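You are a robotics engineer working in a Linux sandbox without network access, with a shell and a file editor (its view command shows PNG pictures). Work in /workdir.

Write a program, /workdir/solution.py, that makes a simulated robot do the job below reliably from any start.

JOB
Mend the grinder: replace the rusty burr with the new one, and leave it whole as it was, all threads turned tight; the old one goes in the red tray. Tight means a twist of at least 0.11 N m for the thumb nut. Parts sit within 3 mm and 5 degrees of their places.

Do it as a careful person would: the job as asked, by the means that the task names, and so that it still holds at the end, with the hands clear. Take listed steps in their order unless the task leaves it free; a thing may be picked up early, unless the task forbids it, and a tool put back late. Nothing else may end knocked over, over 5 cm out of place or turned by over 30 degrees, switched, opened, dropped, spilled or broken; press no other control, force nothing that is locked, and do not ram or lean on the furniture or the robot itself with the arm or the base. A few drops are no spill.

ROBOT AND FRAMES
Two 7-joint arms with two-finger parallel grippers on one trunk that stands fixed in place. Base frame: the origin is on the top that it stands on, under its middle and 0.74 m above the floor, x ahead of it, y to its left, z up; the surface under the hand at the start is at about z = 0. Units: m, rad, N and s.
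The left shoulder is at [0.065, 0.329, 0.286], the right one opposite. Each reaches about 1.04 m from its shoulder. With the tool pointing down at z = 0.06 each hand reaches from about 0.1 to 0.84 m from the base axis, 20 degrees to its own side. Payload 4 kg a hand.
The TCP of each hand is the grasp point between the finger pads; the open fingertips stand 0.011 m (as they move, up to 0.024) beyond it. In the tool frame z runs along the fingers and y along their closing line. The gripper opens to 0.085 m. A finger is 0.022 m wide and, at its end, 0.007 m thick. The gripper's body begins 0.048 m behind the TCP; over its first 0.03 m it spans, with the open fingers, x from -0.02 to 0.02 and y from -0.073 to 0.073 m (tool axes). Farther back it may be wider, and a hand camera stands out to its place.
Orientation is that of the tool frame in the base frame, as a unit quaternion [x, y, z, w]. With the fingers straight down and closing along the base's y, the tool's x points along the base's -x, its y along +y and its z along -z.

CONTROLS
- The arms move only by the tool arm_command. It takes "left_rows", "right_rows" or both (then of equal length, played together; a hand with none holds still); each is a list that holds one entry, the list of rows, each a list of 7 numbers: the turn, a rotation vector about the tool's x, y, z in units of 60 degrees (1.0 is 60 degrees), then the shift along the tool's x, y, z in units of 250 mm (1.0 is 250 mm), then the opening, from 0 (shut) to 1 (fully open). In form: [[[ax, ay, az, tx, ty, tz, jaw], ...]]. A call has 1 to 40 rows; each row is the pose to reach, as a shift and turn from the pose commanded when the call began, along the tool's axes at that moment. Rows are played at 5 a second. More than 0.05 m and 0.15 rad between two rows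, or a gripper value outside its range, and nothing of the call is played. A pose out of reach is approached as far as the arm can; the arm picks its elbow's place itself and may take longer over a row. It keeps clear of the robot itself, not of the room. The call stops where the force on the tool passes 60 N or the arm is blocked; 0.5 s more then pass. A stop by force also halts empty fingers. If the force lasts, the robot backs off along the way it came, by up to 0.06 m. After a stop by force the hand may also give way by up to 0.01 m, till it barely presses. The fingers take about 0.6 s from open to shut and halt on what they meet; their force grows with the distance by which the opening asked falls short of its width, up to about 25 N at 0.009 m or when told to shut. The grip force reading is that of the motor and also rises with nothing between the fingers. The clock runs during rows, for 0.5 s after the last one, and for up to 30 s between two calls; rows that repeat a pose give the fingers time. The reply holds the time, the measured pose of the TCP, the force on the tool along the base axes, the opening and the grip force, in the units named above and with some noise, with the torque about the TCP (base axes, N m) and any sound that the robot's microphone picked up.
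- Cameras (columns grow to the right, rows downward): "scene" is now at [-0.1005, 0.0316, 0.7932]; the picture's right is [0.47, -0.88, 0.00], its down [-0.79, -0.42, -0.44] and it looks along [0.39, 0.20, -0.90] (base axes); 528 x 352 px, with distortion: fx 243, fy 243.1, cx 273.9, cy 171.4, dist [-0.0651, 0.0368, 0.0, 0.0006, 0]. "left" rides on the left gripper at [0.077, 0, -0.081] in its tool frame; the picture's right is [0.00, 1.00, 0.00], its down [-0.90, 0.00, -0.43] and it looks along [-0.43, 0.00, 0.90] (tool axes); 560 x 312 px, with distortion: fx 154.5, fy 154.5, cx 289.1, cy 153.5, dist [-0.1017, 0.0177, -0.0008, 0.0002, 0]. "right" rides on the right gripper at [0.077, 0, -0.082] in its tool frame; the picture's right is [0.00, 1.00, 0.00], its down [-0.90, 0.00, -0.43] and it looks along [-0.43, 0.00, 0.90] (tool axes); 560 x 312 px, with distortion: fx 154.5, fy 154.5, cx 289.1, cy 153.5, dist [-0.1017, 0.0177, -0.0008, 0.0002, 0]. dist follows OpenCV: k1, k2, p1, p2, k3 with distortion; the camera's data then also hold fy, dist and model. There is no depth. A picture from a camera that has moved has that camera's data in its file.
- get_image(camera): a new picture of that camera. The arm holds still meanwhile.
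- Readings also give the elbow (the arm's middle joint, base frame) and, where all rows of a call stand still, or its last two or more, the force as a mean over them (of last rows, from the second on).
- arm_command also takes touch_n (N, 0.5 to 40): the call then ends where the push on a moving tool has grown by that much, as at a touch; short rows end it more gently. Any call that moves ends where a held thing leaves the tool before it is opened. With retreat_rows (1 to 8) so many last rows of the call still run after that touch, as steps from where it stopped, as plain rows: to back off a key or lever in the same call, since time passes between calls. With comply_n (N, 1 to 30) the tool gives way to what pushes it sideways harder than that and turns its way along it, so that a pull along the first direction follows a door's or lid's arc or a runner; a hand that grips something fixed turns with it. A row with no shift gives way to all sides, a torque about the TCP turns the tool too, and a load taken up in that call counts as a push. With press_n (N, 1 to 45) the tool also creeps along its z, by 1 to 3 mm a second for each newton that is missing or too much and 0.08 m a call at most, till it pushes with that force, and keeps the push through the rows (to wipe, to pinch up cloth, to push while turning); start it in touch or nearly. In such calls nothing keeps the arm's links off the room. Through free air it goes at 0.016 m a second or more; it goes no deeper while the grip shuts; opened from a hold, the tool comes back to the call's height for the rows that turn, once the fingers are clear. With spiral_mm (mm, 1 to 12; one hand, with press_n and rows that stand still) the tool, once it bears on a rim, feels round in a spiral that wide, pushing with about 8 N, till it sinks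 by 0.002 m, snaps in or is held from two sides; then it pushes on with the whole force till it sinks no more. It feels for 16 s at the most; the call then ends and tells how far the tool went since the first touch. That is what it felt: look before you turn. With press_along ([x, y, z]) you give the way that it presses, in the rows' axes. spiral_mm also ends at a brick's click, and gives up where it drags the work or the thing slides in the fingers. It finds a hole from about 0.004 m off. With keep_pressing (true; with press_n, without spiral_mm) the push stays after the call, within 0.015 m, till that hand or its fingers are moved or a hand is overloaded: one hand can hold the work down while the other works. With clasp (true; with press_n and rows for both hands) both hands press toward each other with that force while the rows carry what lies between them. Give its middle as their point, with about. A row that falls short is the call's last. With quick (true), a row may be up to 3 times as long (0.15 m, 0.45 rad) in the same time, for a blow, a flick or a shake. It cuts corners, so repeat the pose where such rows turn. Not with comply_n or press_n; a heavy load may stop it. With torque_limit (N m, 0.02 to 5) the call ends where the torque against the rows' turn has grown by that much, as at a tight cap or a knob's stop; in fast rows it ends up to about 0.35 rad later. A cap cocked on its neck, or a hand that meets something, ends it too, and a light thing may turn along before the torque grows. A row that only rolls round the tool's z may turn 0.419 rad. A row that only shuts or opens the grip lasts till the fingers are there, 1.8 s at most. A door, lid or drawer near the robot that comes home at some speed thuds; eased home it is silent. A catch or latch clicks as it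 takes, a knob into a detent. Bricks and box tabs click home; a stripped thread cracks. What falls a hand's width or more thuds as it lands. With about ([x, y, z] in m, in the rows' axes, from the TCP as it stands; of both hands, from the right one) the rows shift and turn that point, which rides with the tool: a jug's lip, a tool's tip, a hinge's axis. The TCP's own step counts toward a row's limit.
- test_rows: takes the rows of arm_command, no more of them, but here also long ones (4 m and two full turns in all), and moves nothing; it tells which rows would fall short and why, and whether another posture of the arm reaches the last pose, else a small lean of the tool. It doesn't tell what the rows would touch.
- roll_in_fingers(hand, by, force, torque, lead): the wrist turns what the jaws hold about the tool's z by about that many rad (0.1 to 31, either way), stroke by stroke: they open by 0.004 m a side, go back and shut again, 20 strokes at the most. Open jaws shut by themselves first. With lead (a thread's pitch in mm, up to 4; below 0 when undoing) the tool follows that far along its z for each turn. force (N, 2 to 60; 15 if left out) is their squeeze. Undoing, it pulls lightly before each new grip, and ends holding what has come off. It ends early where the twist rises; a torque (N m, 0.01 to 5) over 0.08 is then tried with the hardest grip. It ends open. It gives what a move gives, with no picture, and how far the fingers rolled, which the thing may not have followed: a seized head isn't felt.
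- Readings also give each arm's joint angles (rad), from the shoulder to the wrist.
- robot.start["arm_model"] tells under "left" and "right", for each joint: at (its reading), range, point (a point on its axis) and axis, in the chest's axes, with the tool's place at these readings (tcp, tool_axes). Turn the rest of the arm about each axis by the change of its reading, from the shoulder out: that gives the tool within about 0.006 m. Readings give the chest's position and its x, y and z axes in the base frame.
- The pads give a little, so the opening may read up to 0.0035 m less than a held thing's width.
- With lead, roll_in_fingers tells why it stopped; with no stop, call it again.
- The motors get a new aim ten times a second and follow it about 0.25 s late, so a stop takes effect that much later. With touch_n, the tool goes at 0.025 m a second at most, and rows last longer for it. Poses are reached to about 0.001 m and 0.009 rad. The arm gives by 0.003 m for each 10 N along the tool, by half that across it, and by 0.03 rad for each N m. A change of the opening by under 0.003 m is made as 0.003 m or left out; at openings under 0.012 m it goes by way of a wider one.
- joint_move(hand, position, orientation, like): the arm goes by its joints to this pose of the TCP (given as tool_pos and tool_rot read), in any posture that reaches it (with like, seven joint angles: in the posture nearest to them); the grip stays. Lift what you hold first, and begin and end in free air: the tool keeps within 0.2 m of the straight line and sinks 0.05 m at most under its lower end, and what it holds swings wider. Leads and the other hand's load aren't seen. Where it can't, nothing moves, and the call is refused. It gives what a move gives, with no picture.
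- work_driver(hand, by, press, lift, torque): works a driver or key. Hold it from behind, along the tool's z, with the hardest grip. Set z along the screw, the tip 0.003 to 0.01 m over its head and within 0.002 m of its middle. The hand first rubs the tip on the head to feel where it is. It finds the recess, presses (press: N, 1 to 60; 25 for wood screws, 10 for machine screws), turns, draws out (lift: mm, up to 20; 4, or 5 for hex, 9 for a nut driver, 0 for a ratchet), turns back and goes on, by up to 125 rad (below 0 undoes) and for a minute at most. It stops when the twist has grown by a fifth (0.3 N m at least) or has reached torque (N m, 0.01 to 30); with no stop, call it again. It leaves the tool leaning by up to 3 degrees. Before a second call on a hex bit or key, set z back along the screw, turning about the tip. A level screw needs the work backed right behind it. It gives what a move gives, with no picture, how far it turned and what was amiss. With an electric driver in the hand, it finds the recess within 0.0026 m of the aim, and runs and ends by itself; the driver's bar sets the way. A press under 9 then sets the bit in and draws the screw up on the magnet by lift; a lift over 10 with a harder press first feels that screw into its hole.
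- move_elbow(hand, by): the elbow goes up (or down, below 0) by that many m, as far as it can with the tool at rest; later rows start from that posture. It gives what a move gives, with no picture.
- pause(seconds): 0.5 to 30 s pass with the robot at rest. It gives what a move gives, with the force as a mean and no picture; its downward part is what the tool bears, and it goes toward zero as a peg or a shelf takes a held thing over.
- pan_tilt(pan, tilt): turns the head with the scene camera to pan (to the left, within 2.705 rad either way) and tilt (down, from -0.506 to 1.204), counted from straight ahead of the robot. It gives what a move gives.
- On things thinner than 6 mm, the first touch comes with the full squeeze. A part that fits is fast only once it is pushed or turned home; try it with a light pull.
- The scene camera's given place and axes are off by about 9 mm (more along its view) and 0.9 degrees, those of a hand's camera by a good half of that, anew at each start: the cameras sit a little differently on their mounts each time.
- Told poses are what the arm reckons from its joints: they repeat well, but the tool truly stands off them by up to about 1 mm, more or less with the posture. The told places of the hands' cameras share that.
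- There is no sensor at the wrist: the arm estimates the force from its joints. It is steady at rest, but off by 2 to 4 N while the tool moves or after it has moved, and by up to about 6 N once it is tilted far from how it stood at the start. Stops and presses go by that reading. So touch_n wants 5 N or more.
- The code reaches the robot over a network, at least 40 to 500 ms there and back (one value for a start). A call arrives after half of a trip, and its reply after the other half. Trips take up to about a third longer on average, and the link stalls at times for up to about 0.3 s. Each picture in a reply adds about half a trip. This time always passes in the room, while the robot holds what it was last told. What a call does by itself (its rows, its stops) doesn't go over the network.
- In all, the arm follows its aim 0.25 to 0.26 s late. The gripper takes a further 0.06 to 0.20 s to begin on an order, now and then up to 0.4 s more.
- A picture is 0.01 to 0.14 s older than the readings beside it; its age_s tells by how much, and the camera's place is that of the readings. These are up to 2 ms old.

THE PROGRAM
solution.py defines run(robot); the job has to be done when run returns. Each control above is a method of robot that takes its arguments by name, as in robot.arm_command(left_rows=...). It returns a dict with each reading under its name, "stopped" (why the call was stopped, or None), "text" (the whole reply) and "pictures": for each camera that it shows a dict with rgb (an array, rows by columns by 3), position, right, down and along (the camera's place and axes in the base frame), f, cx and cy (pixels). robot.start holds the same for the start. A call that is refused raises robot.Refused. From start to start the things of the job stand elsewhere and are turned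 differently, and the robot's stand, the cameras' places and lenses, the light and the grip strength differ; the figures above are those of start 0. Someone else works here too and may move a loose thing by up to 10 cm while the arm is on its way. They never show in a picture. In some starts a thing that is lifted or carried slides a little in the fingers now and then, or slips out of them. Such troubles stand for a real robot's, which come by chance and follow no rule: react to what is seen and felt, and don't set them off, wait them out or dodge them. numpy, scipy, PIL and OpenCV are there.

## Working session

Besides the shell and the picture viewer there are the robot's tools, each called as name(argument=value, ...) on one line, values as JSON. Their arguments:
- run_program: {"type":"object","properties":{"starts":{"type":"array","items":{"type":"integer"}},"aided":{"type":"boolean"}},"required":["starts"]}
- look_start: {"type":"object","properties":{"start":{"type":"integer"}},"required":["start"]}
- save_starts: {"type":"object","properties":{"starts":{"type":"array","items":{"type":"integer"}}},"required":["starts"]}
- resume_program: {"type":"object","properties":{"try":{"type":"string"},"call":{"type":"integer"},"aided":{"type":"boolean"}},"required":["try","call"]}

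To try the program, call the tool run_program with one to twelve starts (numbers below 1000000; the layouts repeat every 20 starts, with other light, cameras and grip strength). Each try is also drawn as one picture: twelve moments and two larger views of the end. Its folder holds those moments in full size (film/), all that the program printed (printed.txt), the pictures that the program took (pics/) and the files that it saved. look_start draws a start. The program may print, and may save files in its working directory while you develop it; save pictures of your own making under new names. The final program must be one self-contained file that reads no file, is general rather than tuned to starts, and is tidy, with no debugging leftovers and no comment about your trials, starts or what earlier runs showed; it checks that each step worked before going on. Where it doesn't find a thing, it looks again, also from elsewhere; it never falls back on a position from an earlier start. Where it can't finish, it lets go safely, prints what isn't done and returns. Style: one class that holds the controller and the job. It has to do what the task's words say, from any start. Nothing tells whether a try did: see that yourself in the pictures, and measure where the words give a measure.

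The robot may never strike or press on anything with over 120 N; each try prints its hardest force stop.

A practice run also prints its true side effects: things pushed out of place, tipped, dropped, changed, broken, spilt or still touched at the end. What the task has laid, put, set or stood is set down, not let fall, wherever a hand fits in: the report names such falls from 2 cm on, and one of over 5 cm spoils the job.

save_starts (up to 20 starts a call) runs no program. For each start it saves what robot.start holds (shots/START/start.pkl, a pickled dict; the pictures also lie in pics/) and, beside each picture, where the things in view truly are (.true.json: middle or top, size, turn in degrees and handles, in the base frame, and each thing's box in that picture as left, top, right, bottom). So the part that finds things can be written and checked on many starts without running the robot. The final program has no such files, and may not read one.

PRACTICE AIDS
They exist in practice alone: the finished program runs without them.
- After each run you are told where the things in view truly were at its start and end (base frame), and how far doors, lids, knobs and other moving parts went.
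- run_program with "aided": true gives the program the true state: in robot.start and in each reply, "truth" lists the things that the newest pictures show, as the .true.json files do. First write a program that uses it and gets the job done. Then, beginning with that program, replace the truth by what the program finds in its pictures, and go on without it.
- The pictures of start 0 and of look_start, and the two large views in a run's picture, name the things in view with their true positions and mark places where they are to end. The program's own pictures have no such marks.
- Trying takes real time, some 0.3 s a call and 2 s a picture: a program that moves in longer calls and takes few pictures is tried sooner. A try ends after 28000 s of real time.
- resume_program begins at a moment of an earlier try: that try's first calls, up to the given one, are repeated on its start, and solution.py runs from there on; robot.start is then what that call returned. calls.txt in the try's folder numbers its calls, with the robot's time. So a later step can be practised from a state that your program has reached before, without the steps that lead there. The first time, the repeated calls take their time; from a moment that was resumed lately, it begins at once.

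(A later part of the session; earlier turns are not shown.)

View /workdir/pics/m1.png

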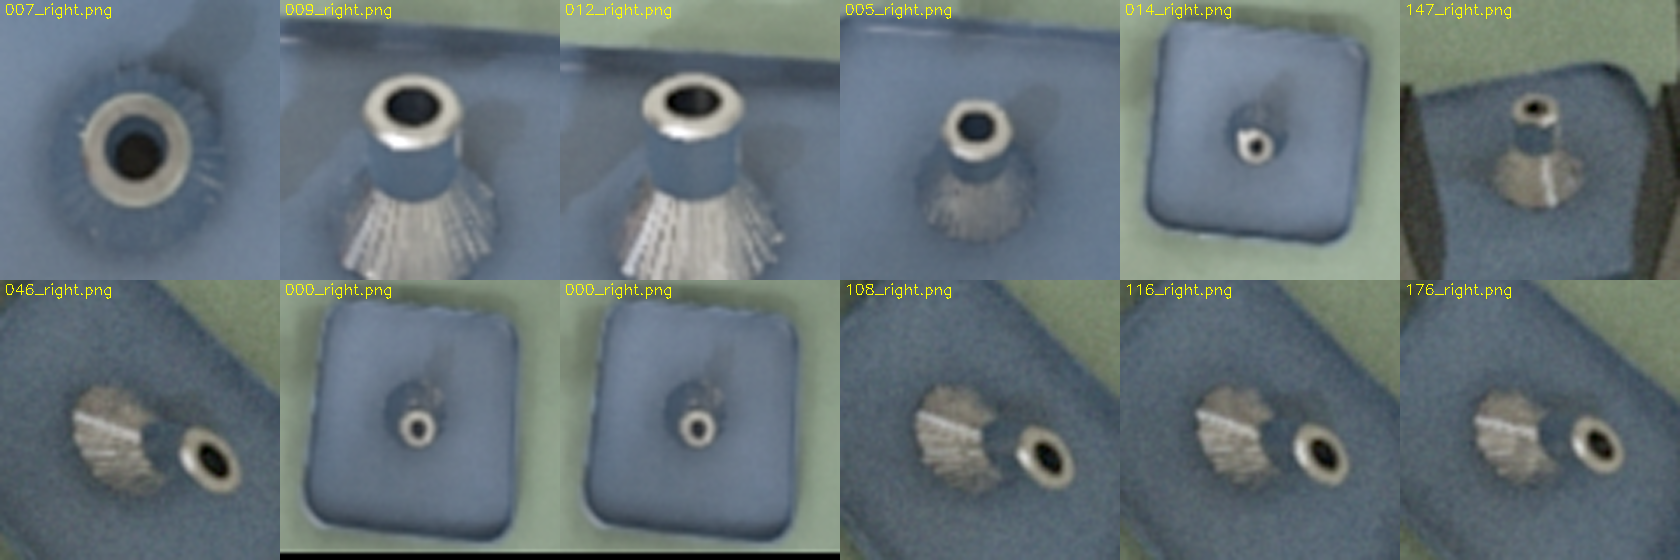

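```bash
cd /workdir && ls && cat lib.py && cat kin.py && cat vis.py && cat c1.py
```

```text
c1.py
col.py
crop.py
e1.py
e10.py
e2.py
e3.py
e4.py
e5.py
e6.py
e7.py
e8.py
e9.py
fb.py
kin.py
lib.py
mk.sh
mont.py
pics
pl.py
runs
shots
solution.py
start0
t1.py
tab.py
tab.txt
vis.py
import numpy as np, cv2, math
from scipy.spatial.transform import Rotation as Rot

def down(yaw=0.0):
    return Rot.from_euler('z', yaw).as_matrix() @ np.diag([-1.0, 1.0, -1.0])
def tilt(yaw, a):
    return down(yaw) @ Rot.from_euler('y', -a).as_matrix()
def tip(g):
    return 0.011 + math.sqrt(0.0575**2-(0.037-(0.085-g)/2)**2) - 0.044

CAM_P = np.array([0.077, 0, -0.081])
CAM_R = np.array([[0,1,0],[-0.9026,0,-0.4305],[-0.4305,0,0.9026]]).T

class Base:
    def __init__(self, robot):
        self.r = robot
        self.last = robot.start
        self.cmd = {}
        self.jaw = {h: (0.0 if robot.start[h+'_finger_force']>5 else min(1.0,robot.start[h+'_finger_gap']/0.085)) for h in ('left','right')}
        for h in ('left','right'): self.sync(h)
    def pose(self, h):
        return np.array(self.last[h+'_tool_pos']), Rot.from_quat(self.last[h+'_tool_rot']).as_matrix()
    def sync(self, h):
        self.cmd[h] = self.pose(h)
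    def rows(self, h, wps, step=0.04, astep=0.13):
        p0, R0 = self.cmd[h]
        p, R, j = p0, R0, self.jaw[h]
        out = []
        for (q, Q, jj) in wps:
            q = p if q is None else np.array(q, float); Q = R if Q is None else Q; jj = j if jj is None else jj
            rv = Rot.from_matrix(R.T @ Q).as_rotvec()
            n = max(1, math.ceil(np.linalg.norm(q-p)/step), math.ceil(np.linalg.norm(rv)/astep))
            for i in range(1, n+1):
                out.append((p+(q-p)*i/n, R @ Rot.from_rotvec(rv*i/n).as_matrix(), jj))
            p, R, j = q, Q, jj
        return out
    def enc(self, h, poses):
        p0, R0 = self.cmd[h]
        return [[*(Rot.from_matrix(R0.T@R).as_rotvec()/(math.pi/3)), *(R0.T@(p-p0)/0.25), float(j)] for p,R,j in poses]
    def path(self, h, wps, step=0.04, astep=0.13, show=True, **kw):
        poses = self.rows(h, wps, step, astep)
        while poses:
            n = 40 if astep*40<3 or all(Rot.from_matrix(self.cmd[h][1].T@q[1]).magnitude()<3 for q in poses[:40]) else 20
            part, poses = poses[:n], poses[n:]
            rows = [[float(x) for x in r] for r in self.enc(h, part)]
            self.last = self.r.arm_command(**{h+'_rows':[rows]}, **kw)
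            self.jaw[h] = part[-1][2]
            self.cmd[h] = part[-1][:2]
            self.err = self.pose(h)[0]-self.cmd[h][0]
            if self.last['stopped'] or 'press_n' in kw or 'comply_n' in kw or 'out of reach' in self.last['text'] or np.linalg.norm(self.err)>0.008:
                self.sync(h)
                if self.last['stopped']: break
        if show: self.show(h)
        if 'out of reach' in self.last['text'] or (self.last['stopped'] and 'touch_n' not in kw): raise RuntimeError(self.last['text'][-400:])
        return self.last
    def move(self, h, p=None, R=None, jaw=None, **kw):
        return self.path(h, [(p,R,jaw)], **kw)
    def rel(self, h, d, **kw):
        return self.move(h, self.cmd[h][0]+np.array(d), **kw)
    def grip(self, h, w, n=1, **kw):
        return self.path(h, [(None,None,min(1,w/0.085))]*n, **kw)
    def call(self, h, name, **kw):
        self.last = getattr(self.r,name)(**kw)
        self.err=self.pose(h)[0]-self.cmd[h][0]
        if name!='pause':
            self.sync(h)
        if name=='roll_in_fingers':
            self.jaw[h] = 0.0 if self.last[h+'_finger_force']>5 else min(1.0,self.last[h+'_finger_gap']/0.085)
        self.show(h,name)
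        return self.last
    def show(self, h, tag=''):
        l = self.last
        extra=[x for x in l['text'].split('\n') if not x.startswith(('left_','right_','time','chest','head','truth')) and 'joints allow' not in x and 'stops so far' not in x]
        R=self.pose(h)[1]
        print(tag, h[0], 't', l['time'], l[h+'_tool_pos'], 'yaw %.1f'%math.degrees(math.atan2(-R[0,1],R[1,1])), 'e', np.round(1000*self.err,1), 'F', l[h+'_ft_force'], 'T', l[h+'_ft_torque'], 'gap', l[h+'_finger_gap'], l[h+'_finger_force'], 'STOP' if l['stopped'] else '', [e[:130] for e in extra] or '', l[h+'_joint angles'] if 'roll' in tag else '')
    def look(self, h, names=()):
        r = self.r.get_image(camera=h)
        for t in r.get('truth',[]):
            if any(n in t['name'] for n in names): print('   T',t['name'],t.get('centre'),t['size'],t['yaw'],t.get('tilt'),t.get('foot_top_z'))
        return r['pictures'][h]
    def j7(self,h):
        return self.last[h+'_joint angles'][6]*(1 if h=='right' else -1)
    def roll(self, h, ang, jaw, pre=1, dz=0.0, **kw):
        n = math.ceil(abs(ang)/0.41)
        rows = [[0,0,0,0,0,0,jaw]]*pre + [[0,0,-ang*i/n/(math.pi/3),0,0,0,jaw] for i in range(1,n+1)]
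        if dz: rows += [rows[-1][:5]+[-dz/0.25,jaw]]*1
        self.last = self.r.arm_command(**{h+'_rows':[rows]}, **kw)
        p,R = self.cmd[h]
        self.cmd[h] = (p-R[:,2]*dz, R@Rot.from_euler('z',-ang).as_matrix()); self.jaw[h]=jaw
        self.err = self.pose(h)[0]-self.cmd[h][0]
        if self.last['stopped'] or 'out of reach' in self.last['text'] or 'press_n' in kw: self.sync(h)
        self.show(h,'roll j7 %.2f'%self.j7(h))
    def jm(self, h, p, R, like=None):
        kw = {'like':like} if like is not None else {}
        try:
            self.last = self.r.joint_move(hand=h, position=[float(x) for x in p], orientation=[float(x) for x in Rot.from_matrix(R).as_quat()], **kw)
        except self.r.Refused as e:
            raise
        self.cmd[h]=(np.array(p),R); self.err=self.pose(h)[0]-self.cmd[h][0]
        self.show(h,'jm roll')

def rotv(v):
    return cv2.Rodrigues(np.asarray(v, float))[0]

def logr(R):
    return Rot.from_matrix(R).as_rotvec()

class Arm:
    def __init__(self, start, hand):
        m = start['arm_model'][hand]
        C, o = np.array(start['chest axes']).T, np.array(start['chest position'])
        self.at = np.array(m['at']); self.range = np.array(m['range'])
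        self.point = np.array(m['point']) @ C.T + o
        self.axis = np.array(m['axis']) @ C.T
        self.axis /= np.linalg.norm(self.axis, axis=1)[:, None]
        self.tcp = C @ np.array(m['tcp']) + o
        self.R = Rot.from_matrix(C @ np.array(m['tool_axes']).T).as_matrix()
        self.side = np.sign(self.axis[0, 2])
    def fk(self, q):
        R, t = np.eye(3), np.zeros(3)
        P, A = np.empty((7, 3)), np.empty((7, 3))
        for i in range(7):
            P[i], A[i] = R @ self.point[i] + t, R @ self.axis[i]
            R = R @ rotv(self.axis[i] * (q[i] - self.at[i]))
            t = P[i] - R @ self.point[i]
        return R @ self.tcp + t, R @ self.R, P, A
    def jac(self, q):
        p, R, P, A = self.fk(q)
        return p, R, np.vstack([np.cross(A, p - P).T, A.T])
    def ik(self, p, R, q=None):
        if q is None:
            w = p - 0.3095*R[:,2] - self.point[1]
            d = min(np.linalg.norm(w), 0.734)
            el = math.acos(np.clip((d*d-0.4208**2-0.3143**2)/(2*0.4208*0.3143),-1,1))
            sh = math.atan2(math.hypot(w[0],w[1]), w[2]) - math.atan2(0.3143*math.sin(el), 0.4208+0.3143*math.cos(el))
            q = np.array([self.side*math.atan2(w[1],w[0]), sh, 0, el, 0, 1.0, 0])
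            _,_,P,A = self.fk(q)
            z = R[:,2]
            q[5] = math.acos(np.clip(A[4]@z*np.sign(A[4]@(P[5]-P[3])),-1,1))
            n = np.cross(P[5]-P[3], z); 
            q[4] = math.atan2(np.cross(A[5],n)@A[4], A[5]@n)
            _,Q,P,A = self.fk(q)
            q[6] = math.atan2(np.cross(Q[:,0],R[:,0])@A[6], Q[:,0]@R[:,0])
        q = np.array(q,float); free=[0,1,3,4,5,6]
        for _ in range(20):
            pp,Q,J = self.jac(q)
            e = np.r_[p-pp, logr(R@Q.T)]
            if np.abs(e).max()<1e-4: return (q+np.pi)%(2*np.pi)-np.pi
            J=J[:,free]
            q[free] += np.clip(np.linalg.solve(J.T@J+1e-5*np.eye(6), J.T@e),-0.4,0.4)
        return None
import math, json, glob, pickle
import numpy as np, cv2
from types import SimpleNamespace as NS
from scipy import ndimage, optimize

def load(f):
    c=json.load(open(f.replace('.png','.json'))); c={k:(np.array(v) if isinstance(v,list) else v) for k,v in c.items()}
    c['rgb']=cv2.imread(f)[...,::-1].copy(); return c
def rotv(v): return cv2.Rodrigues(np.asarray(v,float))[0]
def heading(a): return np.stack([np.cos(a),np.sin(a),np.zeros_like(a,dtype=float)],-1)
def make_view(pic,mount=np.zeros(6)):
    v=NS(pic=pic,rgb=pic['rgb'].astype(np.float32)); aim(v,mount); return v
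def aim(v,mount):
    A=np.array([v.pic[k] for k in ('right','down','along')],float)
    v.eye=np.asarray(v.pic['position'])+mount[:3]@A; v.axes=rotv(mount[3:])@A
def project(v,P):
    q=(P-v.eye)@v.axes.T; c=v.pic
    z=np.maximum(q[...,2],1e-3); x,y=q[...,0]/z,q[...,1]/z; r=x*x+y*y
    k1,k2,p1,p2,k3=c['dist']; s=1+r*(k1+r*(k2+r*k3))
    u=c['cx']+c['f']*(x*s+2*p1*x*y+p2*(r+2*x*x)); w=c['cy']+c['fy']*(y*s+p1*(r+2*y*y)+2*p2*x*y)
    return np.where(r<7,u,-9),w
def sample(v,img,P):
    u,w=project(v,P); sh=u.shape
    u=np.clip(u,-9,9999).astype(np.float32).reshape(-1,sh[-1]); w=np.clip(w,-9,9999).astype(np.float32).reshape(-1,sh[-1])
    return ndimage.map_coordinates(img,[w,u],order=1,cval=np.nan).reshape(sh)
RG=np.float32([1,-1,0]); RB=np.float32([1,0,-1]); DARK=np.float32([-.4,-.5,-.1])
def circle(r,z,ch,n=90,c=(0,0),lo=0,hi=2*math.pi):
    N=heading(np.linspace(lo,hi,n,endpoint=False)); return NS(p=r*N+[c[0],c[1],z],n=N,ch=ch)
def square(h,z,ch,ts):
    N=np.repeat(heading(np.arange(4)*math.pi/2),len(ts),0); T=np.c_[-N[:,1],N[:,0],N[:,2]]
    return NS(p=h*N+np.tile(ts,4)[:,None]*T+[0,0,z],n=N,ch=ch)
def posed(e,pose):
    R=rotv([0,0,pose[2]]); return e.p@R.T+[pose[0],pose[1],0],e.n@R.T
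def edges(v,e,pose,reach):
    P,N=posed(e,pose); px=np.linalg.norm(P.mean(0)-v.eye)/v.pic['f']
    k=int(3*reach)+6; t=np.arange(-k,k+1)*px/3
    prof=sample(v,v.rgb@e.ch,P[:,None]+t[:,None]*N[:,None])
    g=np.nan_to_num(-ndimage.gaussian_filter1d(prof,2.0,axis=1,order=1))[:,5:-5]*3
    i=g[:,1:-1].argmax(1)+1; r=np.arange(len(g)); a,b,c=g[r,i-1],g[r,i],g[r,i+1]
    ok=(b>a)&(b>=c)&(b>0)
    d=t[5:-5][i]+px/3*np.where(ok,0.5*(a-c)/np.minimum(a-2*b+c,-1e-6),0)
    w=np.where(ok,np.minimum(b/max(np.percentile(b,60),2),1),0)**2
    return P,N,d,w,px,b
def fit(v,E,pose,reaches=(3,2,1.5)):
    pose=np.array(pose,float); grow=np.zeros(len(E))
    for reach in reaches:
        J,D,W=[],[],[]
        for k,e in enumerate(E):
            P,N,d,w,px,b=edges(v,e,pose,reach); L=P-[pose[0],pose[1],0]
            j=np.zeros((len(P),3+len(E))); j[:,:2]=N[:,:2]; j[:,2]=L[:,0]*N[:,1]-L[:,1]*N[:,0]; j[:,3+k]=1
            J.append(j/px); D.append(d/px); W.append(w)
        J,D,W=np.vstack(J),np.concatenate(D),np.concatenate(W); x=np.zeros(J.shape[1])
        for s in (2,1,.6,.4,.4):
            w=W/(1+((D-J@x)/s)**2)**2
            x=np.linalg.solve((J.T*w)@J+np.diag([1e4,1e4,10]+[3e5]*len(E)),J.T@(w*D))
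        pose+=x[:3]
    return pose,x[3:],np.mean((np.abs(D-J@x)<0.6)&(W>0.1))
def search(v,E,pose,span,step,turns=(0,)):
    o=np.arange(-span,span+step/2,step); G=np.stack(np.meshgrid(o,o,[0]),-1).reshape(-1,1,3); best=[]
    for a in turns:
        s=0
        for e in E:
            P,N=posed(e,np.add(pose,[0,0,a])); P,N=P[::3],N[::3]; img=cv2.GaussianBlur(v.rgb@e.ch,(0,0),0.8)
            d=max(step*0.7,1.2*np.linalg.norm(P.mean(0)-v.eye)/v.pic['f'])
            g=np.nan_to_num(sample(v,img,G+P-d*N)-sample(v,img,G+P+d*N))
            s=s+np.tanh(g/20).mean(1)/len(E)
        i=s.argmax(); best.append((s[i],*(np.add(pose,[G[i,0,0],G[i,0,1],a]))))
    b=max(best); return np.array(b[1:]),b[0]
from vis import *
import sys
ts=np.r_[np.linspace(-.059,-.03,18),np.linspace(.03,.059,18)]
BOX=square(0.063,0.062,RG,ts); COV=circle(0.0455,0.122,DARK,140,lo=0.3,hi=2*math.pi-0.3); NUT=circle(0.0133,0.164,RB,70)
E=[BOX,COV,NUT]
def calib(V,pose,use,free=True):
    obs=[]
    for i in use:
        v=V[i]; aim(v,np.zeros(6)); A=v.axes
        p,s=search(v,E,pose,0.012,0.001); p,_,q=fit(v,E,p)
        for k,e in enumerate(E):
            pk,_,_=fit(v,[e],p,(2,1.5))
            P,N,d,w,px,b=edges(v,e,pk,1.5)
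            obs.append((v,k,(P+d[:,None]*N-v.eye)@A.T,np.sqrt(w)/px))
    def res(x):
        out=[]; R=rotv([0,0,x[8]])
        for v,k,ray,w in obs:
            aim(v,x[:6]); r=ray@v.axes; e=E[k]; P=v.eye+r*((e.p[:,2]-v.eye[2])/r[:,2])[:,None]
            L=(P-[x[6],x[7],0])@R
            if k==0: d=((L-e.p)*e.n).sum(1)
            else: d=np.hypot(L[:,0],L[:,1])-np.hypot(*e.p[0,:2])
            out.append((d-x[9+k])*w)
        out.append(x[:6]/([.005]*3+[.01]*3)*0.5); out.append(x[9:]/0.0005)
        return np.concatenate(out)
    r=optimize.least_squares(res,np.r_[np.zeros(6),pose,0,0,0],loss='soft_l1',f_scale=0.3,x_scale=0.001)
    return r.x,np.median(np.abs(r.fun))
if __name__=='__main__':
  np.set_printoptions(precision=2,suppress=True,linewidth=200)
  for run,g in (('016_start22',(0.249,-0.029,-113)),('016_start25',(0.216,-0.001,-63)),('016_start30',(0.348,-0.088,-114))):
    V=[make_view(load(f)) for f in sorted(glob.glob(f'runs/{run}/pics/*right.png'))[1:10]]
    pose=np.array([g[0],g[1],math.radians(g[2])]); print(run)
    for use in ([0,1,4,5,6,7],[1,4,5,6,7],[1,4,6],[0,1,6,5],[0,1,4,7],range(9)):
        x,m=calib(V,pose,use)
        print(list(use),1000*x[:3],np.degrees(x[3:6]),1000*(x[6:8]-pose[:2]),np.degrees(x[8]-pose[2]).round(2),1000*x[9:],round(m,2))
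        if list(use)==[0,1,4,5,6,7]: X=x
    for v in V:
        aim(v,X[:6]); o=[]
        for e in E:
            p,gr,q=fit(v,[e],X[6:9]); o+=[1000*(p-X[6:9])[:2],(1000*gr).round(2),round(q,2),'|']
        print('    ',*o)
```

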